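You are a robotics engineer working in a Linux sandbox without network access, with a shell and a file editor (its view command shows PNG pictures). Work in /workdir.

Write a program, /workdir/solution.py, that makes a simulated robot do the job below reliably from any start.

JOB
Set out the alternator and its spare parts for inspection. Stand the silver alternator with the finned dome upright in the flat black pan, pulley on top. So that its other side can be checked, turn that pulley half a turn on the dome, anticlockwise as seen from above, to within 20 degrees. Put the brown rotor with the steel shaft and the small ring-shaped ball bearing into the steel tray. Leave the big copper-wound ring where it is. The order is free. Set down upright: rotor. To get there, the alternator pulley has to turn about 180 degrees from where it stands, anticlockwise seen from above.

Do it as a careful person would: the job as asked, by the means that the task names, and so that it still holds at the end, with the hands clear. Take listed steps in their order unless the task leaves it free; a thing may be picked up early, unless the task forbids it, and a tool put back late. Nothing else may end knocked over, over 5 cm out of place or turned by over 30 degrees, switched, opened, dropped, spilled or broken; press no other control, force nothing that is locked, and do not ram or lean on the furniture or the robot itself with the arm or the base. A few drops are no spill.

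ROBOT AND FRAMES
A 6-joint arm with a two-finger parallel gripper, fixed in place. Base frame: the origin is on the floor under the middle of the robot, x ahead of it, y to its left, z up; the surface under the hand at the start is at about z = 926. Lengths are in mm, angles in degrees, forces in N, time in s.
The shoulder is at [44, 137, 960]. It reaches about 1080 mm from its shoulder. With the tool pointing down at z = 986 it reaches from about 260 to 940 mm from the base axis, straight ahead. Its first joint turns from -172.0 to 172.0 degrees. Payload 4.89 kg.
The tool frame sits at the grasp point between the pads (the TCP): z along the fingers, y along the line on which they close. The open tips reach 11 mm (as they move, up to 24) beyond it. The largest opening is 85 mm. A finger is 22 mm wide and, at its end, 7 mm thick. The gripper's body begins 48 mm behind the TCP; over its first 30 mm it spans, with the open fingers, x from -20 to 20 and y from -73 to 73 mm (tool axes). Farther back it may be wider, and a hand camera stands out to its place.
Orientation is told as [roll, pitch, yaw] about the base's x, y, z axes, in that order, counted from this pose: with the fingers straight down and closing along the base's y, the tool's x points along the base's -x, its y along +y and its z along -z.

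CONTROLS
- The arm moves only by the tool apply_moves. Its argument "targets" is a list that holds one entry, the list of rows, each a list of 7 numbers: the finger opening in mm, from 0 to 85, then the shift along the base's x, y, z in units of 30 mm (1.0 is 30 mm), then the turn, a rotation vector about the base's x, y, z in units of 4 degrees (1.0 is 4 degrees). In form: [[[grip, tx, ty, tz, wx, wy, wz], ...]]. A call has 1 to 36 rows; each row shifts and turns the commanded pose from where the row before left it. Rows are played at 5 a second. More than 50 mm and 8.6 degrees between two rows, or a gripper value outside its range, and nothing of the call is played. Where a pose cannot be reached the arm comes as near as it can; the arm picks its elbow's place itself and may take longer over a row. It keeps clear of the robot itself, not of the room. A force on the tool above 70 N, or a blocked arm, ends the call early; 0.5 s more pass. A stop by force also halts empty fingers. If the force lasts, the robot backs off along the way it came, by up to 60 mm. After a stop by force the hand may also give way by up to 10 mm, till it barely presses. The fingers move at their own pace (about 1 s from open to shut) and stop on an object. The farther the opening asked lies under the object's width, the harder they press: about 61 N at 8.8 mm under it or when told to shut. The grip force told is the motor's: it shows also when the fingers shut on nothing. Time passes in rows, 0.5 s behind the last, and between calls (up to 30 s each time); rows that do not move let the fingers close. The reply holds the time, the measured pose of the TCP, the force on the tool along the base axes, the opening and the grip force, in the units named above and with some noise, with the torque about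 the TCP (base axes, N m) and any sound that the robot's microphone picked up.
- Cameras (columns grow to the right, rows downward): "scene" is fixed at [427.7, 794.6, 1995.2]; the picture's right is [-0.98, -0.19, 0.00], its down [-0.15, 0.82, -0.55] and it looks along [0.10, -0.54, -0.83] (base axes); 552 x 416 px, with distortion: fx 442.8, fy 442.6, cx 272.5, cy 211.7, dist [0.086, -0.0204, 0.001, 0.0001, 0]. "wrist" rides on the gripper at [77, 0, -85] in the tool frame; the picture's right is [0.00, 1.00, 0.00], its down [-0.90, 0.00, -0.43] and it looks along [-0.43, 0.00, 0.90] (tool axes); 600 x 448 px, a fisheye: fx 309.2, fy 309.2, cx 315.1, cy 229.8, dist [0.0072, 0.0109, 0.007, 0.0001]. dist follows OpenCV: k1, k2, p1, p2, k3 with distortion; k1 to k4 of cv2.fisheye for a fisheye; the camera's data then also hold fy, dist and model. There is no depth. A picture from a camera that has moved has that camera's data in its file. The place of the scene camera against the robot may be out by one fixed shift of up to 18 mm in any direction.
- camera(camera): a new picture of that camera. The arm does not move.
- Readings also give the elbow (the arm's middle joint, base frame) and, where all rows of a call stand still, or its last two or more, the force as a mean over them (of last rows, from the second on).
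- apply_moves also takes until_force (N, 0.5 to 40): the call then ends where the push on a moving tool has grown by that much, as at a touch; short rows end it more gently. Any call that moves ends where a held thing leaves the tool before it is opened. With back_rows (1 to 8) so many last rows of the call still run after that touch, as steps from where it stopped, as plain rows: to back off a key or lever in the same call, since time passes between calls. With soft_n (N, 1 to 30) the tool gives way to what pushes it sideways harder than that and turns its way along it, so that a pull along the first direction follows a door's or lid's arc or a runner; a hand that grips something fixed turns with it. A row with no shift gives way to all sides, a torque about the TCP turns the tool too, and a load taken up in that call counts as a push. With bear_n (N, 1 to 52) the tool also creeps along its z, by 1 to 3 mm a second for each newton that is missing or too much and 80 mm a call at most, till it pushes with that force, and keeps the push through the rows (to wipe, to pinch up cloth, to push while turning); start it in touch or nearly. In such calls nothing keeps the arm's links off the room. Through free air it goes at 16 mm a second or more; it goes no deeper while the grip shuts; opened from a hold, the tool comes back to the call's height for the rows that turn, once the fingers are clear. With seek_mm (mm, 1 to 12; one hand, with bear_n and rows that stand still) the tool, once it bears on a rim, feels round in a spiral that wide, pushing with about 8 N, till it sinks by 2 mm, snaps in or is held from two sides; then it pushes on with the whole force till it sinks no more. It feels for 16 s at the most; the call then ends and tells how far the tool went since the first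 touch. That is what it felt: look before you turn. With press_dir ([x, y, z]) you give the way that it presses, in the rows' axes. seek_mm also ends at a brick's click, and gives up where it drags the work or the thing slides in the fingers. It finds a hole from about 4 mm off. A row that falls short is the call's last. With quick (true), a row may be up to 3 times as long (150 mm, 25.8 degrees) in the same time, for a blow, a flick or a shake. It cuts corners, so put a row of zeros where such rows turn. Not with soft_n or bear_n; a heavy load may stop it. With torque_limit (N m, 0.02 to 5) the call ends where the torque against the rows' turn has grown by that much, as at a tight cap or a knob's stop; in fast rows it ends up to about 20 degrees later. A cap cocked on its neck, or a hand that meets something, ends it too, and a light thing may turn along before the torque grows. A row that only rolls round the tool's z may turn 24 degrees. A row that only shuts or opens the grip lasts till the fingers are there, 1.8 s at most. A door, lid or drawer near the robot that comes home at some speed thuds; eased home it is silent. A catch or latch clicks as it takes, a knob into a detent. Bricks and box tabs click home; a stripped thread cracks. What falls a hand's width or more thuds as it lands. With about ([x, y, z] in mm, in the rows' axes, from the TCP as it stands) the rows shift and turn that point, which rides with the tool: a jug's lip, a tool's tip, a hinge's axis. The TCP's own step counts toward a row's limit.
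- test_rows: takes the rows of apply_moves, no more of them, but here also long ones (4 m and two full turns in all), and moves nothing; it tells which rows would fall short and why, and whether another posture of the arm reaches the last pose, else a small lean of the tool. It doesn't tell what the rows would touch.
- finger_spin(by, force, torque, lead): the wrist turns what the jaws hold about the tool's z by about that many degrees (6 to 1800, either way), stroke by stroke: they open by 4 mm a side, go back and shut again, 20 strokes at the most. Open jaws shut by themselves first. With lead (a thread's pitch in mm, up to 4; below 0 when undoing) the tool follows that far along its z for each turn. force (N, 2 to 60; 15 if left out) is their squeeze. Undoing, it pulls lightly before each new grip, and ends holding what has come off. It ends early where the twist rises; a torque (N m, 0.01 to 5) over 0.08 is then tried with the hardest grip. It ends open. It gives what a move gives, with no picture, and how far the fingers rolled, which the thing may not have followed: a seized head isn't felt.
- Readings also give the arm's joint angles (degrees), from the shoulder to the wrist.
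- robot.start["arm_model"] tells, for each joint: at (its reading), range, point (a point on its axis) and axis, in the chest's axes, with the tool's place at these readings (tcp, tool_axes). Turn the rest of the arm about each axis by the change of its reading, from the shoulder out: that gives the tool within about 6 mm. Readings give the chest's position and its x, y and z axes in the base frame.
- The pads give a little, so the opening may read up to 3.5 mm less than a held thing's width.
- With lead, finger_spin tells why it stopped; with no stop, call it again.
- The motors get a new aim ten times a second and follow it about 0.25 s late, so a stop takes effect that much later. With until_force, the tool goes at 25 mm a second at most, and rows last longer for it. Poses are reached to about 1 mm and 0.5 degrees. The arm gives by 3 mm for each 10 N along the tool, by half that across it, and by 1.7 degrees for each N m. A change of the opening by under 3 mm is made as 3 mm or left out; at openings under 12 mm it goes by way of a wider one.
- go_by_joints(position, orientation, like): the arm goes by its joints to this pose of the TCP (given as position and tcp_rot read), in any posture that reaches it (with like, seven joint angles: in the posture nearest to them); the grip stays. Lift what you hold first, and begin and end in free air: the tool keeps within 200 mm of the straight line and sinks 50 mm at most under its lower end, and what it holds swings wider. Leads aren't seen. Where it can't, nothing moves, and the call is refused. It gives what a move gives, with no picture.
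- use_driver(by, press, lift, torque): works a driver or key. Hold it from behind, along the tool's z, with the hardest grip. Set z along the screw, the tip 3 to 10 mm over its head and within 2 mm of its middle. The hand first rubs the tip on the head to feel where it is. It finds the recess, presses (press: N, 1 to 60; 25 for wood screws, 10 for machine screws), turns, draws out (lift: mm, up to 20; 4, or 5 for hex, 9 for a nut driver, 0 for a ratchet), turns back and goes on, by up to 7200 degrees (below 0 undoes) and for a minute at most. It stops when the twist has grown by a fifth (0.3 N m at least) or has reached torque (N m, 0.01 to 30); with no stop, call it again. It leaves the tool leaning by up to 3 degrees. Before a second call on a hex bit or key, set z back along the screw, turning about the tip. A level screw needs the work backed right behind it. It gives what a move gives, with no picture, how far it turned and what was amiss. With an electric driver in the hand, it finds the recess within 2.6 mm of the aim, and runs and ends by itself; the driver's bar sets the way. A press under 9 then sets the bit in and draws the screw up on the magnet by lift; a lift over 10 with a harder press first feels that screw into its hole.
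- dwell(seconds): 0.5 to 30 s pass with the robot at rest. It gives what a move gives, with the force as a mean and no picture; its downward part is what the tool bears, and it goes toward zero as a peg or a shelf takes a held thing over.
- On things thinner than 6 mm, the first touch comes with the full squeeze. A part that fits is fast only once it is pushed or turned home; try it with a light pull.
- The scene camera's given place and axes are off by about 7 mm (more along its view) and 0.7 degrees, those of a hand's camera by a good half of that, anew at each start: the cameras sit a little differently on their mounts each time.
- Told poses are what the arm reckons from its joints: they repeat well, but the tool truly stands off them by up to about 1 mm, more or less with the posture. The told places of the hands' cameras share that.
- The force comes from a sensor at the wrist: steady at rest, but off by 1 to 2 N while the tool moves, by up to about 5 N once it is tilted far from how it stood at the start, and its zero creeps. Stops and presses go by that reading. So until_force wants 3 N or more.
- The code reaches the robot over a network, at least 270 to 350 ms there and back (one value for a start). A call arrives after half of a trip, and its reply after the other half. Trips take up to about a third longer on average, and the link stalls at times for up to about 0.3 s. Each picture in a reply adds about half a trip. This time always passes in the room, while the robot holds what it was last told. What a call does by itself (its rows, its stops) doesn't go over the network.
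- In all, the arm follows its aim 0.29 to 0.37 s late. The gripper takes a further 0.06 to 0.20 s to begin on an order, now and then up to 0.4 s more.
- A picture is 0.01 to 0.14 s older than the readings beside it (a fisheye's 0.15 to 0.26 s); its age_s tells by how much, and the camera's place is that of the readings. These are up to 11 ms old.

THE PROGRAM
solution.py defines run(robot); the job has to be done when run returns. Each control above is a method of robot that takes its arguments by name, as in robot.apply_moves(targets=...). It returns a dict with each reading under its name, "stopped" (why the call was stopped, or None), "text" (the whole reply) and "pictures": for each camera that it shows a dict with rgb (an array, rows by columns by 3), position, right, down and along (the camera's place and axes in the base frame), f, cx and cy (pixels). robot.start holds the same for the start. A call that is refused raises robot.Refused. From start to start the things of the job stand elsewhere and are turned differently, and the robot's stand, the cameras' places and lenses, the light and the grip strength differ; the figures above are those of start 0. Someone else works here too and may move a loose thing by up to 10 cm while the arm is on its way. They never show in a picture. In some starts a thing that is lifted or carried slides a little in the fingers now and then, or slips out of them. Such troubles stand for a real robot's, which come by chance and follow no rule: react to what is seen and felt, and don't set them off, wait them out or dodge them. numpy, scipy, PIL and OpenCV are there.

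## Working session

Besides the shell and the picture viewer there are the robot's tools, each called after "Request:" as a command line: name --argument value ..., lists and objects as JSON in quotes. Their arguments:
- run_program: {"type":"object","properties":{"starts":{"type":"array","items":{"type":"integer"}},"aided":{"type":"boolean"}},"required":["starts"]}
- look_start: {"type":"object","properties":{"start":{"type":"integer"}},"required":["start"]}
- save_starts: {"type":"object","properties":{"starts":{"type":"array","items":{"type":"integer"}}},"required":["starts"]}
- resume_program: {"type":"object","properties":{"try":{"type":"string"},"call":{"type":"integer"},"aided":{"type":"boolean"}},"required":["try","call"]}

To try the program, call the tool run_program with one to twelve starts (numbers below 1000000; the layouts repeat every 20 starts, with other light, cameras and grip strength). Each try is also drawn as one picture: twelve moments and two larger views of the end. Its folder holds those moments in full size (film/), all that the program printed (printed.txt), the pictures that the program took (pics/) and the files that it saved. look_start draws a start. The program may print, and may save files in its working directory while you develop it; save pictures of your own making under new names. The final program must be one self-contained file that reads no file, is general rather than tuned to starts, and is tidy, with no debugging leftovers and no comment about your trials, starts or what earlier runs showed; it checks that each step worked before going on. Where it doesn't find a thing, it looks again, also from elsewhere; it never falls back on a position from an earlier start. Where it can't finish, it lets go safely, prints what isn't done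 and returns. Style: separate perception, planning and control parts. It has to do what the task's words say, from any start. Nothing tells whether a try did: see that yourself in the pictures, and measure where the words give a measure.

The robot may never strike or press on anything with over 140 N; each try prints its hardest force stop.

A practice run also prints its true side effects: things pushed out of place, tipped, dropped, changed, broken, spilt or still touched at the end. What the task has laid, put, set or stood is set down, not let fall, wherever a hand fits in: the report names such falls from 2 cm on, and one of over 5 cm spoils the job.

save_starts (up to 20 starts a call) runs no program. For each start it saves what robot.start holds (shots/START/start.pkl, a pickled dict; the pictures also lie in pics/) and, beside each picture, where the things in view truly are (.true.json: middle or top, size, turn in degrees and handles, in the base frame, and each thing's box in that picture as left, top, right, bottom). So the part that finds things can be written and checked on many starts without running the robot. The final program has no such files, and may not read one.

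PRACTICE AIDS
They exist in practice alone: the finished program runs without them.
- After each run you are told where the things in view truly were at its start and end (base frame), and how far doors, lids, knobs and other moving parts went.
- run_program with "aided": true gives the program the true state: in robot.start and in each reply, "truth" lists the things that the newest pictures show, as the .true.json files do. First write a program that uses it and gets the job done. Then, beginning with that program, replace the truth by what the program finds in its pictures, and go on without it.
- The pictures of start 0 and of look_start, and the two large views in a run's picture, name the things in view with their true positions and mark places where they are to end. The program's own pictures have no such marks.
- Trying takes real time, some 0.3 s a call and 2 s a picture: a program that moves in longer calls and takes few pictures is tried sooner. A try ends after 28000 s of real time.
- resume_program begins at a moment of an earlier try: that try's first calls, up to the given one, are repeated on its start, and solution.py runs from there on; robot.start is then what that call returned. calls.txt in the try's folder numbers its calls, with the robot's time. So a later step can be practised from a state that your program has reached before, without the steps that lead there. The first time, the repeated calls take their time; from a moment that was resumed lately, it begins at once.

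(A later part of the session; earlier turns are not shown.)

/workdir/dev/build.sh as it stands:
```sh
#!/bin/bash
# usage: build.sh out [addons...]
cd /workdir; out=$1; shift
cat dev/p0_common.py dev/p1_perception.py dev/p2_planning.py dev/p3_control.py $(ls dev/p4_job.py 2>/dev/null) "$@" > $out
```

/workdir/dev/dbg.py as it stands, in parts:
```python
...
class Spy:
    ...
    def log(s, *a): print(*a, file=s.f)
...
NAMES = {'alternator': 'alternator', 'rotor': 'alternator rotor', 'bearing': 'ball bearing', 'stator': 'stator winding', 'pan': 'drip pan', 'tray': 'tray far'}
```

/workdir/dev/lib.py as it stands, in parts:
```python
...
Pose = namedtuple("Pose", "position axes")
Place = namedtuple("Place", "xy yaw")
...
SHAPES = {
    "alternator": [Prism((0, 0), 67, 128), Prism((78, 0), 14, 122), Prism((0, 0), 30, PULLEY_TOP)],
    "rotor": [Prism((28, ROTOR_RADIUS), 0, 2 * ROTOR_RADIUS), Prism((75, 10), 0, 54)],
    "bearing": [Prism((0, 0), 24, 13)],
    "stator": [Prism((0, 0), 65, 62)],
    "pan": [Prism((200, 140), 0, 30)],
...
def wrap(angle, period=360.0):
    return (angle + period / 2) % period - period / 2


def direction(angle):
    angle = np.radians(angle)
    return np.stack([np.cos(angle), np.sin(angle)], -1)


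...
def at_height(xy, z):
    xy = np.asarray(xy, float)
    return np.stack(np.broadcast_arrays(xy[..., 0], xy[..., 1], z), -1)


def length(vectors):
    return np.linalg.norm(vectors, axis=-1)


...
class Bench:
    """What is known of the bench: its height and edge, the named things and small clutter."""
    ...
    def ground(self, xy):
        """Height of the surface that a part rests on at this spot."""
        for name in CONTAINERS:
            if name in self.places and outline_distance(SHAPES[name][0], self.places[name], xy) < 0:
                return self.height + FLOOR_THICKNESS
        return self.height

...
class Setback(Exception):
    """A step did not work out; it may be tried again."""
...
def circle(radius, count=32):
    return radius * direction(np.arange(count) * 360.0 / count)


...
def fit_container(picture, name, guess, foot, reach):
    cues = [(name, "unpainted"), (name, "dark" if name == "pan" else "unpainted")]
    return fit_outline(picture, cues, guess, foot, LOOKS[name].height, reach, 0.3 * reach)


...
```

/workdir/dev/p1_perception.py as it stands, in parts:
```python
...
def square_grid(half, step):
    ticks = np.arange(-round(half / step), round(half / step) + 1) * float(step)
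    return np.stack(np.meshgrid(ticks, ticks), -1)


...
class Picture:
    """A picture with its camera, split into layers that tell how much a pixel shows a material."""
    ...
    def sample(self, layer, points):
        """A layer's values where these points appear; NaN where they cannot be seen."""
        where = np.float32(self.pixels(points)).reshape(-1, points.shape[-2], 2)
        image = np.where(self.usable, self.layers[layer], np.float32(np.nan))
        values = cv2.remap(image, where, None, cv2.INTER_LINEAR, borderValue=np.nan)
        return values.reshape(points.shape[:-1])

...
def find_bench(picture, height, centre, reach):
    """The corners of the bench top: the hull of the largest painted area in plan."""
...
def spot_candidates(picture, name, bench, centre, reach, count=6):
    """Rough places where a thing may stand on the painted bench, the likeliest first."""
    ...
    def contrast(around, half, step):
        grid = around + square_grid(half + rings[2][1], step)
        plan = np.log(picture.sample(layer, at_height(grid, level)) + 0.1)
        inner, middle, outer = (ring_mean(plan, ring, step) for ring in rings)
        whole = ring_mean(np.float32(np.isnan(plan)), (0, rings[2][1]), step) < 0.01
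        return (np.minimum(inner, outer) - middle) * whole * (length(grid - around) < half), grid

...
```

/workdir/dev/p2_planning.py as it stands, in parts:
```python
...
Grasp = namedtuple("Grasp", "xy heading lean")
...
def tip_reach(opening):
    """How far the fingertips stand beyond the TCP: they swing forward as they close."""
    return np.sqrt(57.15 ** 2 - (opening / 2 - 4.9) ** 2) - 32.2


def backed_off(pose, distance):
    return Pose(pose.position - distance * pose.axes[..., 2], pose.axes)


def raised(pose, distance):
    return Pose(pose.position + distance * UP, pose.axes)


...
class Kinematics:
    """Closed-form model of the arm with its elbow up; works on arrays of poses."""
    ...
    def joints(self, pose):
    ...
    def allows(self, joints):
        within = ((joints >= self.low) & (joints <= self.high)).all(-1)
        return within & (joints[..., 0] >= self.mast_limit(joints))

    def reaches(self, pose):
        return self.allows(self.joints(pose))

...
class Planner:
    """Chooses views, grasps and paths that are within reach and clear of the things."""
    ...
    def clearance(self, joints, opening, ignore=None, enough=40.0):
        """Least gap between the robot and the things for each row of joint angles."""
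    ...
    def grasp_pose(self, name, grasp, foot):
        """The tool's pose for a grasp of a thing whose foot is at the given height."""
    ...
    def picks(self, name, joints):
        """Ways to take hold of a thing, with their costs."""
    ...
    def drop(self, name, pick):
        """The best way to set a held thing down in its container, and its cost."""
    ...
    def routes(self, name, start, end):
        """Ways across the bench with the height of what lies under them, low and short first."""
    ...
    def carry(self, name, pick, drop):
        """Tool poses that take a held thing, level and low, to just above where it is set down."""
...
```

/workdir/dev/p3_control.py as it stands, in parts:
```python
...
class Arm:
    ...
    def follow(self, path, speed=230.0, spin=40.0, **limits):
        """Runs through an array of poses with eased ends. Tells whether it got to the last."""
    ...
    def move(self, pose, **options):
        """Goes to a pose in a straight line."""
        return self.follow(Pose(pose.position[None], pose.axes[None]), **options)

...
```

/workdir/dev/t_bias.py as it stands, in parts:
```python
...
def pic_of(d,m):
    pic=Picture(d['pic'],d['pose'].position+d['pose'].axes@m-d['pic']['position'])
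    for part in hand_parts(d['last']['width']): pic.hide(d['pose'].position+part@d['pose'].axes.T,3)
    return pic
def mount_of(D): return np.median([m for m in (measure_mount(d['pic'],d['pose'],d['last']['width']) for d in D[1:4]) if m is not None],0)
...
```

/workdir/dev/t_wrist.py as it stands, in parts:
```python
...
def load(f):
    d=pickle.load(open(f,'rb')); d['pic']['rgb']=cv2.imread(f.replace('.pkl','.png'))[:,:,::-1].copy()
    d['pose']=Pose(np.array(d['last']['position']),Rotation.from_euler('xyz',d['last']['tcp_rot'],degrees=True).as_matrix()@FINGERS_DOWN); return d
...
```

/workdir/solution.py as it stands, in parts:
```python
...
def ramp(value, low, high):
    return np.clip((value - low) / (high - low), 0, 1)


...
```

```bash
cd /workdir && cat > dev/ed.py <<'E'
def sub(f,a,b,n=1):
    f={'0':'dev/p0_common.py','1':'dev/p1_perception.py','2':'dev/p2_planning.py','3':'dev/p3_control.py','4':'dev/p4_job.py'}.get(str(f),f)
    s=open(f).read(); assert s.count(a)>=1,(f,a); open(f,'w').write(s.replace(a,b) if n==0 else s.replace(a,b,n))
E
python - <<'E'
import sys; sys.path.insert(0,'dev')
from ed import sub
sub(2,'''# width: between the pads; opening: on the way in and out; lift: takes up the arm's give and frees
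# the thing from the bench; touch: the force that ends a set-down
Grip = namedtuple("Grip", "width opening weight lift touch speed")
GRIPS = {
    "bearing": Grip(47, 66, 0, 10, 4, 180),
    "rotor": Grip(50, 80, 16, 18, 8, 150),
    "alternator": Grip(60, 85, 45, 36, 20, 110),
}''','''# width: between the pads; opening: on the way in and out; droop: how much lower the thing may hang,
# as the arm gives and the thing slides; touch: the force that ends a set-down
Grip = namedtuple("Grip", "width opening weight droop touch speed")
GRIPS = {
    "bearing": Grip(47, 66, 0, 0, 4, 150),
    "rotor": Grip(50, 80, 16, 10, 8, 130),
    "alternator": Grip(60, 85, 45, 24, 20, 110),
}''')
sub(2,'''CARRY_GAP = 16.0 ''','''LIFT_OFF = 10.0                                 # the least gap under a carried thing
CARRY_GAP = 16.0 ''')
sub(2,'raised(pose, GRIPS[name].lift)','raised(pose, GRIPS[name].droop + LIFT_OFF)')
sub(2,'''        usable = np.flatnonzero((room > 6) & self.kinematics.allows(joints)
                                & self.kinematics.reaches(raised(pose, 40 + CARRY_GAP)))
''','''        hover = raised(pose, SHAPES[container][0].height + GRIPS[name].droop + CARRY_GAP)
        usable = np.flatnonzero((room > 6) & self.kinematics.allows(joints)
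                                & self.kinematics.reaches(hover))
''')
sub(2,'''            cruise = highest + CARRY_GAP + extra
            levels = np.linspace(self.bench.height + 10, cruise, 15)[:, None]
''','''            levels = droop + np.linspace(self.bench.height + LIFT_OFF, highest + CARRY_GAP + extra, 20)
            levels = levels[:, None]
''')
sub(2,'(feet < tops + 10).any()','(feet < tops + droop + LIFT_OFF - 0.1).any()')
sub(2,'''        routes = self.routes(name, pick.xy, drop.xy)
''','''        routes, droop = self.routes(name, pick.xy, drop.xy), GRIPS[name].droop
''')
sub(4,'raised(arm.aim, grip.lift)','raised(arm.aim, grip.droop + LIFT_OFF)')
sub(4,'''        name = self.held
        path = goal and self.planner.carry(name, grasp, goal)
        if not path:
            raise Setback(f"there is no clear way for the {name}")
        arrived = self.arm.follow(path, speed=GRIPS[name].speed, spin=GRIPS[name].speed / 5)
''','''        name, speed = self.held, GRIPS[self.held].speed
        path = goal and self.planner.carry(name, grasp, goal)
        if not path:
            raise Setback(f"there is no clear way for the {name}")
        arrived = (self.arm.move(Pose(path.position[0], path.axes[0]), speed=speed / 2)
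                   and self.arm.follow(path, speed=speed, spin=speed / 5))
''')
sub(4,'arm.pose.position[2] - tip_reach(0)','arm.pose.position[2] - CLOSED_TIP')
sub(0,'PAD_HALF_WIDTH = 11.0\n','PAD_HALF_WIDTH = 11.0\nCLOSED_TIP = 24.0           # how far the shut fingers stand beyond the TCP\n')
sub(1,'tip_reach(opening) - 34.3]','tip_reach(opening) - 37]')
sub(1,'''    def contrast(around, half, step):
        grid = around + square_grid(half + rings[2][1], step)
        plan = np.log(picture.sample(layer, at_height(grid, level)) + 0.1)
''','''    def contrast(around, half, step):
        grid = around + square_grid(half + rings[2][1], step)
        plan = np.log(picture.sample(layer, at_height(grid, level)) + 0.1)
''')
E
dev/build.sh dev/lib.py dev/dbg.py; cat > /tmp/t.py <<'E'
import sys; sys.path.insert(0,'/workdir/dev')
from lib import *
s=14
d=pickle.load(open(f'shots/{s}/start.pkl','rb')); K=Kinematics(d); B=Bench(); P=Planner(K,B)
T={t['name']:t for t in json.load(open(f'shots/{s}/pics/000_scene.true.json'))['things'][::-1]}
pic=Picture(d['pictures']['scene']); B.height=T['alternator']['foot_top_z'][0]; B.corners=find_bench(pic,B.height,K.base[:2],1400)
for n, m in NAMES.items():
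    if m in T: t=T[m]; B.places[n] = Place(np.array(t.get('centre', t.get('top')))[:2], t['yaw'])
if 'stator' not in B.places:
    a,b=(spot_candidates(pic,n,B,K.base[:2],1250)[0].place.xy for n in('stator','tray')); B.places['stator']=Place(a-b+B.places['tray'].xy,0)
print(B.places)
q=np.delete(d['joint angles'],2)
g,c=P.picks('bearing',q)
for i in np.argsort(c)[:14]: print(g.heading[i],g.lean[i],c[i].round(1),K.joints(P.grasp_pose('bearing',Grasp(g.xy,g.heading[i],g.lean[i]),B.height)))
E
python /tmp/t.py
```

```text
{'alternator': Place(xy=array([ 613., -798.]), yaw=-88.0), 'rotor': Place(xy=array([ 706., -511.]), yaw=122.0), 'bearing': Place(xy=array([1063., -386.]), yaw=-121.0), 'pan': Place(xy=array([ 425., -386.]), yaw=-137.0), 'tray': Place(xy=array([679., -94.]), yaw=105.0), 'stator': Place(xy=array([ 875. , -356.1]), yaw=0)}
-180 -60 inf [-35.1  79.2  18.9 152.9  60.2 -19.3]
-180 -57 inf [-34.8  79.3  16.7 147.6  61.4 -20.7]
-180 -54 inf [-34.5  80.2  12.7 141.4  62.7 -22. ]
-180 -51 inf [-34.2  83.7   3.2 132.5  64.1 -23.2]
-180 -48 inf [-33.9  84.3   0.  127.   65.5 -24.2]
-180 -45 inf [-33.6  83.5   0.  123.3  67.  -25.1]
-180 -42 inf [-33.2  82.6   0.  119.6  68.5 -25.9]
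-180 -39 inf [-32.9  81.8   0.  116.1  70.  -26.7]
-180 -36 inf [-32.5  81.1   0.  112.6  71.6 -27.3]
-180 -33 inf [-32.2  80.4   0.  109.2  73.2 -27.8]
-180 -30 inf [-31.8  79.8   0.  106.   74.7 -28.2]
-180 -27 inf [-31.4  79.3   0.  102.8  76.3 -28.6]
-180 -24 inf [-31.1  78.8   0.   99.7  77.9 -28.8]
-180 -21 inf [-30.7  78.3   0.   96.6  79.5 -29. ]
```

View /workdir/shots/34/pics/000_scene.png

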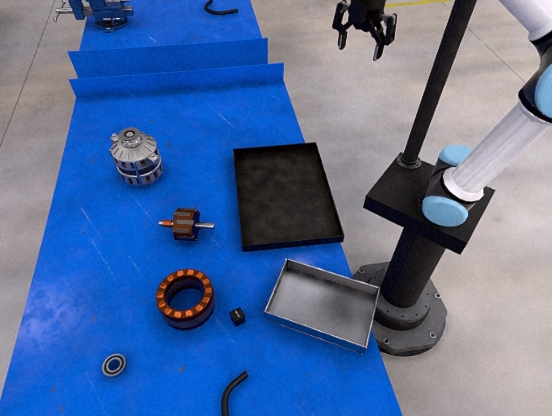

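```bash
cd /workdir && cat >> /tmp/t.py <<'E'
print()
for lean in range(45,73,3):
  o=[]
  for h in range(-55,15,5):
    pose=P.grasp_pose('bearing',Grasp(g.xy,np.array([h]),lean),B.height); J=np.vstack([K.joints(backed_off(pose,b)) for b in (0,25,70)])
    o.append('%4d/%-3d'%(P.clearance(J,66,'bearing').min(),J[0,2]))
  print(lean,*o)
E
python /tmp/t.py | tail -10
```

```text
45   -3/0     -3/0     -4/0     -4/0     -4/0     -4/0     -4/0     -4/0     -3/0     -3/0     -2/0     -1/0      0/0      0/0  
48   -9/0    -10/0    -10/0    -11/0    -11/0      9/5     11/10    11/11    10/11     6/8     -9/0     -8/0     -8/0     -5/0  
51  -16/0    -17/0    -17/0    -17/0      0/10     0/14     0/17     0/18    -1/17    -1/16   -14/12   -22/3    -21/0    -18/0  
54  -22/0    -24/0    -24/0    -13/8    -11/15   -10/19    -9/21    -9/22   -12/22   -14/20   -20/17   -34/12   -35/0    -32/0  
57  -30/0    -31/0    -31/0    -22/13   -19/19   -16/22   -15/24   -15/25   -19/24   -23/23   -24/20   -34/16   -45/8    -46/0  
60  -37/0    -38/0    -31/5    -24/16   -19/21   -15/24   -14/26   -18/27   -25/26   -28/25   -28/22   -34/18   -45/12   -54/0  
63  -43/0    -45/0    -30/7    -23/17   -17/22   -14/25   -17/27   -23/28   -28/27   -32/26   -34/23   -34/19   -46/13   -56/0  
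66  -48/0    -51/0    -30/7    -22/17   -23/22   -17/26   -24/27   -27/28   -32/28   -37/26   -39/24   -38/19   -49/13   -57/0  
69  -49/0    -52/0    -48/3    -30/16   -34/22   -28/25   -30/27   -35/28   -38/27   -43/26   -42/23   -41/18   -50/10   -59/0  
72  -48/0    -52/0    -56/0    -42/14   -42/20   -43/24   -43/26   -42/27   -42/26   -42/24   -42/21   -42/16   -55/3    -59/0  
```

```bash
cd /workdir && python - <<'E'
import sys; sys.path.insert(0,'dev')
from ed import sub
sub(2,'(4, 4, 9, 4, 4, 2)','(4, 4, 5, 4, 4, 2)')
sub(2,'(knuckle, centre, 42)','(knuckle - 10 * link, centre, 41)')
sub(2,'(wrist, knuckle, 40)','(wrist - 20 * side, knuckle, 40)')
sub(2,'np.arange(-60, 61, 3)','np.arange(-60, 69, 2)')
sub(1,'''def measure_alternator(''','''def bearing_peeps_out(picture, place, foot):
    """Tells if the bearing, which may be partly covered or in shade, still lies at its place."""
    seal, around = (picture.sample("blue", at_height(place.xy + circle(radius), foot + 13))
                    for radius in (18, 29))
    contrast = np.log((around + 0.1) / (seal + 0.1))
    contrast = contrast[np.isfinite(contrast)]
    return len(contrast) >= 8 and np.mean(contrast > 0.1) > 0.7


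def measure_alternator(''')
sub(1,'''            place = close_up[name](picture, place.xy, bench.ground(place.xy), 15)
        return place
''','''            place = close_up[name](picture, place.xy, bench.ground(place.xy), 15)
        if not place and name == "bearing" and foot > bench.height:
            place = guess if bearing_peeps_out(picture, guess, foot) else None
        return place
''')
E
dev/build.sh dev/lib.py dev/dbg.py; cat > dev/t_held.py <<'E'
import sys; sys.path.insert(0,'/workdir/dev')
from t_bias import *
import re
rng=np.random.default_rng(0)
for r in sorted(glob.glob(sys.argv[1])):
    F=sorted(glob.glob(r+'/v*wrist.pkl'))[:45]; D=[load(f) for f in F]; m=mount_of(D); z=D[0]['truth']['alternator']['foot_top_z'][0]
    for f,d in zip(F,D):
        w=d['last']['width']
        if w>80: continue
        n='pan' if w>55 else 'tray'; t=d['truth'][NAMES[n]]; pic=pic_of(d,m); true=Place(np.array(t['top'][:2]),t['yaw']); o=[]
        for sh in (0,40,90):
            g=Place(true.xy+sh*direction(rng.uniform(0,360)),true.yaw+sh/10)
            a,b=(fit_container(pic,n,g,z,k) for k in (12,150)); o+=['| %.2f %.2f e%3d'%(a.score,b.score,length(b.place.xy-true.xy))]
        print(f[9:21],n,w,*o)
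E
(python dev/t_plan.py > /tmp/plan.txt 2>&1 &); python dev/t_held.py 'runs/010*'; sleep 100; cat /tmp/plan.txt
```

```text
start0/v050_ tray 48.1 | 0.60 0.59 e  1 | 0.12 0.60 e  1 | 0.00 0.59 e  1
start0/v072_ tray 50.0 | 0.76 0.76 e  3 | -0.00 0.76 e  3 | 0.03 0.76 e  4
start0/v094_ pan 58.1 | 0.90 0.90 e  7 | 0.60 0.90 e  7 | 0.12 0.91 e  7
start1/v066_ tray 47.2 | 0.41 0.41 e 38 | 0.41 0.41 e  3 | 0.00 0.41 e  4
start1/v089_ tray 50.0 | 0.95 0.95 e  4 | 0.12 0.95 e  4 | 0.09 0.95 e  4
start1/v128_ pan 58.0 | 0.03 0.09 e114 | 0.03 0.09 e114 | 0.07 0.10 e112
start10/v050 tray 47.6 | 0.61 0.61 e  0 | 0.07 0.61 e  0 | 0.07 0.61 e  0
start10/v072 tray 49.9 | 1.07 1.08 e  1 | 0.18 1.08 e  1 | 0.03 1.07 e  1
start10/v094 pan 59.7 | 0.38 0.37 e  1 | 0.02 0.37 e  1 | 0.15 0.38 e  1
start12/v083 tray 50.2 | 0.82 0.82 e  0 | 0.39 0.82 e  1 | 0.02 0.82 e  0
start12/v106 pan 58.1 | 0.03 0.14 e147 | 0.04 0.16 e132 | 0.06 0.16 e132
start17/v050 tray 47.6 | 0.42 0.42 e 33 | 0.02 0.42 e 34 | 0.02 0.42 e  9
start17/v073 tray 50.0 | 0.86 0.86 e  1 | 0.52 0.86 e  1 | 0.11 0.41 e294
start17/v095 pan 59.5 | 0.94 0.94 e  3 | 0.54 0.94 e  3 | 0.21 0.94 e  3
start19/v050 tray 47.6 | 0.86 0.86 e  2 | 0.25 0.86 e  2 | 0.09 0.86 e  2
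start19/v072 tray 50.0 | 0.92 0.92 e  1 | 0.08 0.92 e  1 | 0.10 0.91 e  1
start19/v094 pan 59.7 | 0.73 0.73 e  4 | 0.15 0.73 e  4 | 0.04 0.73 e  4
start2/v073_ tray 47.5 | 0.69 0.69 e  0 | 0.25 0.70 e  0 | 0.09 0.70 e  0
start2/v095_ tray 49.9 | 1.18 1.18 e  1 | 0.60 1.19 e  1 | 0.19 1.19 e  1
start2/v117_ pan 60.0 | 0.90 0.90 e  4 | 0.45 0.90 e  4 | 0.17 0.91 e  4
start4/v066_ tray 47.6 | 0.59 0.59 e  1 | 0.19 0.59 e  1 | 0.02 0.59 e  1
start4/v089_ tray 49.9 | 0.96 0.94 e  1 | 0.30 0.96 e  1 | 0.07 0.96 e  1
start4/v111_ pan 59.3 | 0.84 0.84 e  2 | 0.23 0.84 e  2 | 0.14 0.84 e  1
```

```bash
cd /workdir && sleep 20; cat /tmp/plan.txt; dev/build.sh solution.py dev/dbg.py dev/dbgrun.py
```

```text
0 | bea lean 0 c 0 1 [-67.   0.] [56. 56.] | rot lean 32 c 33 13 [25.  0.] [66. 66.] | alt lean 14 c 16 9 [-84.  15.] [70. 70.] | st -20 90.0 12.7
1 | bea lean 0 c 0 2 [-67.   0.] [56. 56.] | rot lean 16 c 20 4 [17. -0.] [51.5 66. ] | alt lean 26 c 29 1 [-0.  0.] [41.6 70. ] | st 0 180.0 8.1
2 | bea lean 0 c 1 2 [67. -0.] [56. 56.] | rot lean 8 c 11 3 [-8.  9.] [66. 66.] | alt lean 0 c 0 4 [56.  0.] [70. 70.] | st -5 90.0 4.7
3 | bea lean 4 c 6 1 [-67.   0.] [56. 56.] | rot lean 12 c 13 4 [17.  0.] [58.7 66. ] | alt lean 12 c 14 1 [0. 0.] [43.5 70. ] | st 0 180.0 5.7
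4 | bea lean 0 c 0 1 [-67.   0.] [56. 56.] | rot lean 30 c 37 2 [17. -0.] [27.3 66. ] | alt lean 38 c 41 1 [-0.  0.] [37.8 70. ] | st 0 180.0 8.4
5 | bea lean 0 c 0 2 [-67.   0.] [56. 56.] | rot lean 2 c 2 6 [0. 9.] [66. 66.] | alt lean 0 c 0 5 [84. 15.] [70. 70.] | st 0 180.0 3.9
6 | bea lean 0 c 0 2 [-67.   0.] [56. 56.] | rot lean 14 c 18 1 [ 8. -0.] [51.5 66. ] | alt lean 30 c 36 0 [0. 0.] [34. 70.] | st 0 180.0 4.6
7 | bea lean 8 c 10 4 [-50.  26.] [56. 56.] | rot lean 12 c 14 1 [17.  0.] [63.6 66. ] | alt lean 18 c 20 0 [-0.  0.] [41.6 70. ] | st 0 180.0 4.4
8 | bea lean 0 c 0 1 [67.  0.] [56. 56.] | rot lean 10 c 11 7 [-8.  0.] [66. 66.] | alt lean 0 c 0 2 [-28. -15.] [70. 70.] | st -5 90.0 8.1
9 | bea lean 0 c 0 1 [-67.   0.] [56. 56.] | rot lean 24 c 30 1 [17. -0.] [46.6 66. ] | alt lean 26 c 28 0 [-0.  0.] [39.7 70. ] | st 0 180.0 8.9
10 | bea lean 0 c 1 2 [-67.  -0.] [56. 56.] | rot lean 0 c 1 1 [ 8. -0.] [66. 66.] | alt lean 50 c 55 0 [-0.  0.] [47.3 70. ] | st 0 180.0 5.5
11 | bea lean 0 c 0 2 [-67.   0.] [56. 56.] | rot lean 0 c 2 1 [8. 0.] [66. 66.] | alt lean 10 c 12 1 [0. 0.] [54.8 70. ] | st 0 180.0 3.4
12 | bea lean 0 c 0 4 [-67.  -0.] [78. 78.] | rot lean -2 c 4 1 [ 8. -0.] [66. 66.] | alt lean 50 c 56 0 [-0.  0.] [47.3 70. ] | st 0 180.0 4.9
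13 | bea lean 0 c 0 1 [-67.   0.] [56. 56.] | rot lean 0 c 0 4 [17. -0.] [66. 66.] | alt lean 12 c 13 0 [-0.  0.] [43.5 70. ] | st 0 180.0 9.2
14 bearing NONE | rot lean 0 c 1 0 [ 0. -0.] [66. 66.] | alt lean 30 c 35 0 [-0.  0.] [39.7 70. ] | st 0 180.0 0.7
15 | bea lean 20 c 26 3 [59.  0.] [51.2 56. ] | rot lean 8 c 11 5 [-17.   0.] [46.6 66. ] | alt lean 28 c 32 0 [0. 0.] [34. 70.] | st 0 180.0 2.6
16 | bea lean 12 c 14 4 [67.  9.] [56. 56.] | rot lean 8 c 13 2 [-17.   0.] [53.9 66. ] | alt lean 34 c 38 1 [0. 0.] [35.9 70. ] | st 0 180.0 6.2
17 | bea lean 4 c 5 1 [-67.   0.] [56. 56.] | rot lean 36 c 52 3 [17.  0.] [63.6 66. ] | alt lean 20 c 22 1 [-0.  0.] [43.5 70. ] | st 0 180.0 7.3
18 | bea lean 30 c 33 2 [67.  9.] [56. 56.] | rot lean 0 c 0 1 [-8. -0.] [66. 66.] | alt lean 38 c 43 0 [0. 0.] [41.6 70. ] | st 0 180.0 5.8
19 | bea lean 36 c 43 1 [ 67. -18.] [56. 56.] | rot lean 4 c 6 1 [-8. -0.] [63.6 66. ] | alt lean 40 c 43 1 [-0.  0.] [41.6 70. ] | st 0 180.0 4.9
```

```bash
cd /workdir && sed -i '/^print()/,$d' /tmp/t.py && cat >> /tmp/t.py <<'E'
i=c.argmin(); pick=Grasp(g.xy,g.heading[i],g.lean[i]); dr,cc=P.drop('bearing',pick); print(dr,cc)
if dr:
  for way,tops,h in P.routes('bearing',pick.xy,dr.xy)[:3]:
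    sh=np.linspace(0,1,41); G=Grasp(way,pick.heading+sh*wrap(dr.heading-pick.heading),pick.lean)
    J=K.joints(P.grasp_pose('bearing',G,h+16)); print(J[::5],K.allows(J)*1,P.clearance(J,47,'bearing'),tops)
E
python /tmp/t.py | tail -45
```

```text
{'alternator': Place(xy=array([ 613., -798.]), yaw=-88.0), 'rotor': Place(xy=array([ 706., -511.]), yaw=122.0), 'bearing': Place(xy=array([1063., -386.]), yaw=-121.0), 'pan': Place(xy=array([ 425., -386.]), yaw=-137.0), 'tray': Place(xy=array([679., -94.]), yaw=105.0), 'stator': Place(xy=array([ 875. , -356.1]), yaw=0)}
-180 -60 inf [-35.1  79.2  18.9 152.9  60.2 -19.3]
-180 -58 inf [-34.9  79.2  17.6 149.4  61.  -20.3]
-180 -56 inf [-34.7  79.4  15.6 145.7  61.8 -21.2]
-180 -54 inf [-34.5  80.2  12.7 141.4  62.7 -22. ]
-180 -52 inf [-34.3  81.8   8.  136.4  63.6 -22.8]
-180 -50 inf [-34.1  85.    0.  129.6  64.6 -23.5]
-180 -48 inf [-33.9  84.3   0.  127.   65.5 -24.2]
-180 -46 inf [-33.7  83.7   0.  124.5  66.5 -24.8]
-180 -44 inf [-33.4  83.2   0.  122.   67.5 -25.4]
-180 -42 inf [-33.2  82.6   0.  119.6  68.5 -25.9]
-180 -40 inf [-33.   82.1   0.  117.2  69.5 -26.4]
-180 -38 inf [-32.8  81.6   0.  114.9  70.5 -26.9]
-180 -36 inf [-32.5  81.1   0.  112.6  71.6 -27.3]
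-180 -34 inf [-32.3  80.7   0.  110.4  72.6 -27.6]
None inf
```

```bash
cd /workdir && grep -h "TRUE" runs/005_start114/log.txt | sort -u -k2,3 ; python - <<'E'
import pickle,glob,json
# true layouts known from runs
L={}
for f in sorted(glob.glob('runs/*/v*wrist.pkl')):
    s=int(f.split('start')[1].split('/')[0])%20
    for k,t in pickle.load(open(f,'rb'))['truth'].items(): L.setdefault(s,{}).setdefault(k,t)
print({s:('stator winding' in v,'relay' in v) for s,v in sorted(L.items())}); print(L[14]['stator winding'])
pickle.dump(L,open('dev/layouts.pkl','wb'))
E
sed -i '/^for i in np.argsort/,$d' /tmp/t.py; sed -i "s/^print(B.places)/B.places['stator']=Place(np.array(pickle.load(open('dev\/layouts.pkl','rb'))[14]['stator winding']['centre'][:2]),0)/" /tmp/t.py; cat >> /tmp/t.py <<'E'
for lean in range(45,53,1):
  o=[]
  for h in range(-40,5,4):
    pose=P.grasp_pose('bearing',Grasp(g.xy,np.array([h]),lean),B.height); J=np.vstack([K.joints(backed_off(pose,b)) for b in (0,25,70)])
    o.append('%4d/%-3d'%(P.clearance(J,66,'bearing').min(),J[0,2]))
  print(lean,*o)
E
python /tmp/t.py
```

```text
      TRUE alternator [612.0, -799.0, 986.0, -88.0, 0, 0]
      TRUE alternator pulley [612.0, -799.0, 1065.0, 0, 0, -0.0]
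      TRUE alternator rotor [705.0, -511.0, 967.0, 122.0, 0, 0]
      TRUE ball bearing [1063.0, -386.0, 929.0, -121.0, 0, 0]
      TRUE breather pipe [1021.0, -69.0, 929.0, -134.0, 0, 0]
      TRUE drip pan [425.0, -386.0, 926.0, -137.0, 0, 0]
      TRUE relay [825.0, -238.0, 938.0, -114.0, 0, 0]
      TRUE stator winding [865.0, -361.0, 953.0, -134.0, 0, 0]
      TRUE steel parts tray [679.0, -94.0, 942.0, 105.0, 0, 0]
      TRUE tray far [679.0, -94.0, 926.0, 105.0, 0, 0]
{0: (True, True), 1: (True, True), 2: (True, True), 3: (True, True), 4: (True, True), 5: (True, True), 6: (True, True), 7: (True, True), 10: (True, True), 12: (True, True), 14: (True, True), 17: (True, True), 19: (True, True)}
{'name': 'stator winding', 'centre': [865.0, -361.0, 953.0], 'size': [130.0, 130.0, 62.0], 'yaw': -134.0, 'tilt': 0, 'foot_top_z': [922.0, 984.0]}
45   -4/0     -4/0     -4/0     -4/0     -4/0     -4/0     -3/0     -3/0     -3/0     -2/0     -1/0      0/0  
46   -6/0     -6/0     -6/0     -6/0     -6/0     -6/0     -6/0     -5/0     -5/0     -4/0     -3/0     -2/0  
47   -8/0     -9/0     -9/0     -6/0     14/6     11/8      6/7      0/5     -7/0     -7/0     -6/0     -5/0  
48  -11/0    -11/0    -11/0     10/8     10/10     8/11     3/11    -4/9    -10/5    -11/0    -10/0     -8/0  
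49  -13/0    -13/0      6/7      6/11     6/13     4/14     0/14    -8/12   -14/10   -16/3    -14/0    -13/0  
50  -15/0     -2/3      1/11     2/14     2/15     1/16    -1/16   -11/15   -18/12   -20/8    -19/0    -17/0  
51  -17/0     -2/8     -2/13    -2/16    -1/17    -1/18    -5/18   -14/17   -22/14   -25/11   -23/3    -21/0  
52  -20/0     -6/11    -6/15    -6/17    -5/19    -5/19    -8/19   -16/18   -26/16   -29/13   -28/8    -26/0  
```

```bash
cd /workdir && python - <<'E'
import sys; sys.path.insert(0,'dev')
from ed import sub
sub(2,'''            ahead, height = corner_ahead + (back + front) / 2, 2 + corner_below
''','''            stretch = 3 * ramp(np.abs(grasp.lean), 40, 46)
            ahead, height = corner_ahead + (back + front) / 2 + stretch, 1.5 + corner_below
''')
sub(2,'np.where(gap > 1.5, cost, np.inf)','np.where(gap > -2, cost + 30 * np.maximum(3 - gap, 0), np.inf)')
E
dev/build.sh solution.py dev/dbg.py dev/dbgrun.py
```

```text
(no output)
```

Request:
run_program --starts '[14,21,30,32,8,9,11,13,15,16,18,5]' --aided true

```text
start 14: the program ran to its end; ended at 296 s after 132 calls; force stops 0; side effects: none; picture: runs/011_start14/film.png
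truly, at the start (base frame, mm): alternator middle [613.0, -798.0, 986.0], turned -88.0 degrees; drip pan top [425.0, -386.0, 926.0], turned -137.0 degrees; alternator pulley middle [613.0, -798.0, 1065.0], turned to -0.0 degrees (shut 0.0, open 360.0); alternator rotor middle [706.0, -511.0, 967.0], turned 122.0 degrees; tray far top [679.0, -94.0, 926.0], turned 105.0 degrees; ball bearing middle [1063.0, -386.0, 929.0], turned -121.0 degrees; steel parts tray middle [679.0, -94.0, 942.0], turned 105.0 degrees
truly, at the end (base frame, mm): alternator middle [431.0, -381.0, 990.0], turned -82.0 degrees; alternator pulley middle [431.0, -381.0, 1069.0], turned to 178.5 degrees (shut 0.0, open 360.0); alternator rotor middle [676.0, -75.0, 971.0], turned 125.0 degrees; tray far top [679.0, -94.0, 926.0], turned 105.0 degrees; ball bearing middle [721.0, -140.0, 933.0], turned -119.0 degrees; drip pan middle [425.0, -386.0, 937.0], turned -137.0 degrees
truly, parts that move: alternator pulley turns from 0 (shut) to 360 (open) degrees: -0 at the start, -0 to 178.5 on the way, 178.5 at the end
All is set out.

start 21: the program ran to its end; ended at 347 s after 149 calls; force stops 0; side effects: none; picture: runs/011_start21/film.png
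truly, at the start (base frame, mm): alternator middle [461.0, -856.0, 992.0], turned 166.0 degrees; drip pan top [228.0, -535.0, 932.0], turned -140.0 degrees; alternator pulley middle [461.0, -856.0, 1071.0], turned to -0.0 degrees (shut 0.0, open 360.0); alternator rotor middle [704.0, -670.0, 972.0], turned 43.0 degrees; tray far top [557.0, -211.0, 932.0], turned -52.0 degrees; ball bearing middle [843.0, -347.0, 934.0], turned -176.0 degrees; drip pan middle [228.0, -535.0, 943.0], turned -140.0 degrees
truly, at the end (base frame, mm): alternator middle [230.0, -539.0, 996.0], turned 164.0 degrees; alternator pulley middle [230.0, -539.0, 1075.0], turned to 183.6 degrees (shut 0.0, open 360.0); alternator rotor middle [566.0, -228.0, 976.0], turned 98.0 degrees; ball bearing middle [513.0, -160.0, 938.0], turned -166.0 degrees; drip pan middle [228.0, -535.0, 943.0], turned -140.0 degrees
truly, parts that move: alternator pulley turns from 0 (shut) to 360 (open) degrees: -0 at the start, -0.7 to 183.6 on the way, 183.6 at the end
Setback in putting the bearing into the tray: the fingers closed to 0 mm, which is not the bearing.
All is set out.

start 30: the program ran to its end; ended at 326 s after 148 calls; force stops 0; side effects: none; picture: runs/011_start30/film.png
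truly, at the start (base frame, mm): alternator middle [931.0, -578.0, 987.0], turned 31.0 degrees; drip pan top [572.0, -473.0, 927.0], turned -178.0 degrees; alternator pulley middle [931.0, -578.0, 1067.0], turned to -0.0 degrees (shut 0.0, open 360.0); alternator rotor middle [621.0, -207.0, 968.0], turned -98.0 degrees; tray far top [540.0, 86.0, 927.0], turned -92.0 degrees; ball bearing middle [865.0, 102.0, 930.0], turned -95.0 degrees
truly, at the end (base frame, mm): alternator middle [572.0, -469.0, 991.0], turned 31.0 degrees; alternator pulley middle [572.0, -469.0, 1071.0], turned to 178.1 degrees (shut 0.0, open 360.0); alternator rotor middle [539.0, 80.0, 972.0], turned -101.0 degrees; ball bearing middle [543.0, 156.0, 934.0], turned -153.0 degrees; drip pan middle [572.0, -472.0, 938.0], turned -178.0 degrees
truly, parts that move: alternator pulley turns from 0 (shut) to 360 (open) degrees: -0 at the start, -0 to 178.1 on the way, 178.1 at the end
Setback in putting the bearing into the tray: the fingers closed to 0 mm, which is not the bearing.
All is set out.

start 32: the program ran to its end; ended at 307 s after 133 calls; force stops 0; side effects: none; picture: runs/011_start32/film.png
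truly, at the start (base frame, mm): alternator middle [684.0, -838.0, 990.0], turned 142.0 degrees; drip pan top [381.0, -464.0, 930.0], turned -130.0 degrees; alternator pulley middle [684.0, -838.0, 1069.0], turned to -0.0 degrees (shut 0.0, open 360.0); alternator rotor middle [715.0, -534.0, 971.0], turned -90.0 degrees; tray far top [568.0, -128.0, 930.0], turned 70.0 degrees; ball bearing middle [738.0, -272.0, 933.0], turned 154.0 degrees; drip pan middle [381.0, -464.0, 941.0], turned -130.0 degrees
truly, at the end (base frame, mm): alternator middle [379.0, -462.0, 994.0], turned 148.0 degrees; alternator pulley middle [379.0, -462.0, 1073.0], turned to 183.3 degrees (shut 0.0, open 360.0); alternator rotor middle [575.0, -112.0, 975.0], turned -91.0 degrees; tray far top [568.0, -128.0, 930.0], turned 70.0 degrees; ball bearing middle [544.0, -190.0, 937.0], turned 119.0 degrees; drip pan middle [381.0, -464.0, 941.0], turned -130.0 degrees
truly, parts that move: alternator pulley turns from 0 (shut) to 360 (open) degrees: -0 at the start, -0 to 183.3 on the way, 183.3 at the end
All is set out.

start 8: the program ran to its end; ended at 442 s after 176 calls; force stops 0; side effects: none; picture: runs/011_start8/film.png
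truly, at the start (base frame, mm): alternator middle [480.0, 565.0, 994.0], turned -127.0 degrees; drip pan top [845.0, 273.0, 934.0], turned -26.0 degrees; alternator pulley middle [480.0, 565.0, 1073.0], turned to -0.0 degrees (shut 0.0, open 360.0); alternator rotor middle [416.0, 133.0, 975.0], turned 66.0 degrees; tray far top [894.0, -162.0, 934.0], turned 166.0 degrees; ball bearing middle [409.0, -170.0, 937.0], turned 56.0 degrees; stator winding middle [586.0, -79.0, 961.0], turned 90.0 degrees; relay middle [701.0, -139.0, 946.0], turned 110.0 degrees
truly, at the end (base frame, mm): alternator middle [814.0, 272.0, 998.0], turned -141.0 degrees; alternator pulley middle [814.0, 272.0, 1077.0], turned to 180.5 degrees (shut 0.0, open 360.0); alternator rotor middle [910.0, -165.0, 979.0], turned 16.0 degrees; tray far top [894.0, -162.0, 934.0], turned 166.0 degrees; ball bearing middle [828.0, -147.0, 941.0], turned 12.0 degrees; drip pan middle [845.0, 273.0, 945.0], turned -26.0 degrees
truly, parts that move: alternator pulley turns from 0 (shut) to 360 (open) degrees: -0 at the start, -1.6 to 180.7 on the way, 180.5 at the end
Setback in putting the bearing into the tray: the fingers closed to 0 mm, which is not the bearing.
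Setback in putting the rotor into the tray: the rotor slipped out of the fingers.
All is set out.

start 9: the program ran to its end; ended at 394 s after 161 calls; force stops 0; side effects: none; picture: runs/011_start9/film.png
truly, at the start (base frame, mm): alternator middle [351.0, -898.0, 995.0], turned -113.0 degrees; drip pan top [313.0, -487.0, 935.0], turned -137.0 degrees; alternator pulley middle [351.0, -898.0, 1074.0], turned to -0.0 degrees (shut 0.0, open 360.0); alternator rotor middle [742.0, -684.0, 975.0], turned 51.0 degrees; tray far top [580.0, -208.0, 935.0], turned -140.0 degrees; ball bearing middle [650.0, -429.0, 938.0], turned -173.0 degrees; drip pan middle [313.0, -487.0, 946.0], turned -137.0 degrees
truly, at the end (base frame, mm): alternator middle [313.0, -489.0, 999.0], turned -109.0 degrees; alternator pulley middle [313.0, -489.0, 1078.0], turned to 182.1 degrees (shut 0.0, open 360.0); alternator rotor middle [593.0, -197.0, 979.0], turned 70.0 degrees; tray far top [580.0, -208.0, 935.0], turned -140.0 degrees; ball bearing middle [529.0, -251.0, 942.0], turned -173.0 degrees; drip pan middle [313.0, -487.0, 946.0], turned -137.0 degrees
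truly, parts that move: alternator pulley turns from 0 (shut) to 360 (open) degrees: -0 at the start, -3.7 to 182.1 on the way, 182.1 at the end
Setback in standing the alternator in the pan: the alternator met something above the pan's floor.
All is set out.

start 11: the program ran to its end; ended at 323 s after 148 calls; force stops 0; side effects: none; picture: runs/011_start11/film.png
truly, at the start (base frame, mm): alternator middle [448.0, -760.0, 1004.0], turned -123.0 degrees; drip pan top [154.0, -644.0, 944.0], turned 49.0 degrees; alternator pulley middle [448.0, -760.0, 1083.0], turned to -0.0 degrees (shut 0.0, open 360.0); alternator rotor middle [596.0, -626.0, 984.0], turned 161.0 degrees; tray far top [497.0, -292.0, 944.0], turned -20.0 degrees; ball bearing middle [892.0, -215.0, 946.0], turned 178.0 degrees; steel parts tray middle [497.0, -292.0, 960.0], turned -20.0 degrees; relay middle [686.0, -361.0, 956.0], turned -115.0 degrees
truly, at the end (base frame, mm): alternator middle [155.0, -644.0, 1008.0], turned -144.0 degrees; alternator pulley middle [155.0, -644.0, 1087.0], turned to 175.6 degrees (shut 0.0, open 360.0); alternator rotor middle [482.0, -283.0, 988.0], turned 160.0 degrees; ball bearing middle [549.0, -321.0, 950.0], turned 154.0 degrees; drip pan middle [154.0, -644.0, 955.0], turned 49.0 degrees
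truly, parts that move: alternator pulley turns from 0 (shut) to 360 (open) degrees: -0 at the start, -2 to 175.7 on the way, 175.6 at the end
Setback in putting the bearing into the tray: the fingers closed to 0 mm, which is not the bearing.
All is set out.

start 13: the program ran to its end; ended at 329 s after 150 calls; force stops 0; side effects: none; picture: runs/011_start13/film.png
truly, at the start (base frame, mm): alternator middle [484.0, -765.0, 998.0], turned 36.0 degrees; drip pan top [314.0, -484.0, 938.0], turned -136.0 degrees; alternator pulley middle [484.0, -765.0, 1077.0], turned to -0.0 degrees (shut 0.0, open 360.0); alternator rotor middle [615.0, -530.0, 979.0], turned 127.0 degrees; tray far top [674.0, -124.0, 938.0], turned 40.0 degrees; ball bearing middle [627.0, -318.0, 941.0], turned 134.0 degrees; drip pan middle [314.0, -484.0, 949.0], turned -136.0 degrees
truly, at the end (base frame, mm): alternator middle [314.0, -484.0, 1002.0], turned 29.0 degrees; alternator pulley middle [314.0, -484.0, 1081.0], turned to 182.7 degrees (shut 0.0, open 360.0); alternator rotor middle [685.0, -112.0, 983.0], turned 69.0 degrees; ball bearing middle [620.0, -166.0, 945.0], turned 92.0 degrees; drip pan middle [313.0, -484.0, 949.0], turned -136.0 degrees
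truly, parts that move: alternator pulley turns from 0 (shut) to 360 (open) degrees: -0 at the start, -0.9 to 182.7 on the way, 182.7 at the end
Setback in putting the bearing into the tray: the bearing slipped out of the fingers.
All is set out.

start 15: the program ran to its end; ended at 431 s after 196 calls; force stops 0; side effects: none; picture: runs/011_start15/film.png
truly, at the start (base frame, mm): alternator middle [104.0, -958.0, 985.0], turned 38.0 degrees; drip pan top [245.0, -508.0, 925.0], turned -78.0 degrees; alternator pulley middle [104.0, -958.0, 1064.0], turned to -0.0 degrees (shut 0.0, open 360.0); alternator rotor middle [387.0, -832.0, 965.0], turned -176.0 degrees; tray far top [524.0, -385.0, 925.0], turned -95.0 degrees; ball bearing middle [592.0, -814.0, 927.0], turned 111.0 degrees
truly, at the end (base frame, mm): alternator middle [245.0, -509.0, 989.0], turned 37.0 degrees; alternator pulley middle [245.0, -509.0, 1068.0], turned to 178.2 degrees (shut 0.0, open 360.0); alternator rotor middle [524.0, -369.0, 969.0], turned 115.0 degrees; ball bearing middle [526.0, -451.0, 931.0], turned 111.0 degrees; drip pan middle [245.0, -508.0, 936.0], turned -78.0 degrees; steel parts tray middle [524.0, -385.0, 941.0], turned -95.0 degrees
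truly, parts that move: alternator pulley turns from 0 (shut) to 360 (open) degrees: -0 at the start, -7.2 to 178.2 on the way, 178.2 at the end
Setback in standing the alternator in the pan: there is no clear way for the alternator.
Setback in standing the alternator in the pan: there is no clear way for the alternator.
Setback in standing the alternator in the pan: there is no clear way for the alternator.
All is set out.

start 16: the program ran to its end; ended at 626 s after 281 calls; force stops 0; side effects: none; picture: runs/011_start16/film.png
truly, at the start (base frame, mm): alternator middle [558.0, -845.0, 992.0], turned 102.0 degrees; drip pan top [179.0, -627.0, 932.0], turned -36.0 degrees; alternator pulley middle [558.0, -845.0, 1072.0], turned to -0.0 degrees (shut 0.0, open 360.0); alternator rotor middle [686.0, -631.0, 973.0], turned 52.0 degrees; tray far top [597.0, -135.0, 932.0], turned -137.0 degrees; ball bearing middle [933.0, -308.0, 935.0], turned -104.0 degrees
truly, at the end (base frame, mm): alternator middle [177.0, -628.0, 996.0], turned 97.0 degrees; alternator pulley middle [177.0, -628.0, 1076.0], turned to 179.6 degrees (shut 0.0, open 360.0); alternator rotor middle [579.0, -151.0, 977.0], turned 73.0 degrees; tray far top [597.0, -135.0, 932.0], turned -137.0 degrees; ball bearing middle [651.0, -94.0, 939.0], turned -70.0 degrees; drip pan middle [179.0, -627.0, 943.0], turned -36.0 degrees
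truly, parts that move: alternator pulley turns from 0 (shut) to 360 (open) degrees: -0 at the start, -0.1 to 179.6 on the way, 179.6 at the end
Setback in standing the alternator in the pan: the alternator met something above the pan's floor.
Setback in standing the alternator in the pan: the alternator slipped out of the fingers.
Setback in standing the alternator in the pan: there is no clear way for the alternator.
Setback in standing the alternator in the pan: the alternator slipped out of the fingers.
Setback in standing the alternator in the pan: there is no clear way for the alternator.
Setback in standing the alternator in the pan: there is no clear way for the alternator.
Setback in standing the alternator in the pan: there is no clear way for the alternator.
All is set out.

start 18: the program ran to its end; ended at 303 s after 133 calls; force stops 0; side effects: none; picture: runs/011_start18/film.png
truly, at the start (base frame, mm): alternator middle [646.0, -810.0, 996.0], turned -19.0 degrees; drip pan top [331.0, -421.0, 936.0], turned 36.0 degrees; alternator pulley middle [646.0, -810.0, 1075.0], turned to -0.0 degrees (shut 0.0, open 360.0); alternator rotor middle [659.0, -533.0, 976.0], turned -145.0 degrees; tray far top [681.0, -34.0, 936.0], turned -1.0 degrees; ball bearing middle [992.0, -369.0, 938.0], turned 124.0 degrees; steel parts tray middle [681.0, -34.0, 952.0], turned -1.0 degrees
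truly, at the end (base frame, mm): alternator middle [331.0, -418.0, 1000.0], turned -11.0 degrees; alternator pulley middle [331.0, -418.0, 1079.0], turned to 175.7 degrees (shut 0.0, open 360.0); alternator rotor middle [665.0, -33.0, 980.0], turned -151.0 degrees; tray far top [681.0, -34.0, 936.0], turned -1.0 degrees; ball bearing middle [748.0, -28.0, 942.0], turned 166.0 degrees; drip pan middle [331.0, -421.0, 947.0], turned 36.0 degrees
truly, parts that move: alternator pulley turns from 0 (shut) to 360 (open) degrees: -0 at the start, -2.5 to 175.7 on the way, 175.7 at the end
All is set out.

start 5: the program ran to its end; ended at 334 s after 133 calls; force stops 0; side effects: none; picture: runs/011_start5/film.png
truly, at the start (base frame, mm): alternator middle [441.0, 318.0, 991.0], turned -171.0 degrees; drip pan top [924.0, 133.0, 931.0], turned 156.0 degrees; alternator pulley middle [441.0, 318.0, 1071.0], turned to -0.0 degrees (shut 0.0, open 360.0); alternator rotor middle [471.0, 72.0, 972.0], turned -25.0 degrees; tray far top [815.0, -379.0, 931.0], turned -23.0 degrees; ball bearing middle [611.0, -391.0, 934.0], turned -86.0 degrees; stator winding middle [523.0, -229.0, 958.0], turned 86.0 degrees
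truly, at the end (base frame, mm): alternator middle [844.0, 151.0, 995.0], turned 173.0 degrees; alternator pulley middle [844.0, 151.0, 1075.0], turned to 181.6 degrees (shut 0.0, open 360.0); alternator rotor middle [829.0, -386.0, 976.0], turned -4.0 degrees; tray far top [815.0, -379.0, 931.0], turned -23.0 degrees; ball bearing middle [760.0, -357.0, 938.0], turned -79.0 degrees; drip pan middle [924.0, 133.0, 942.0], turned 156.0 degrees
truly, parts that move: alternator pulley turns from 0 (shut) to 360 (open) degrees: -0 at the start, -2.2 to 181.6 on the way, 181.6 at the end; bench four top drawer slides from 0 (shut) to 357 (open) mm: 0 at the start, 0 to 0 on the way, 0 at the end; bench four third drawer slides from 0 (shut) to 357 (open) mm: 0 at the start, 0 to 0 on the way, 0 at the end
All is set out.
```

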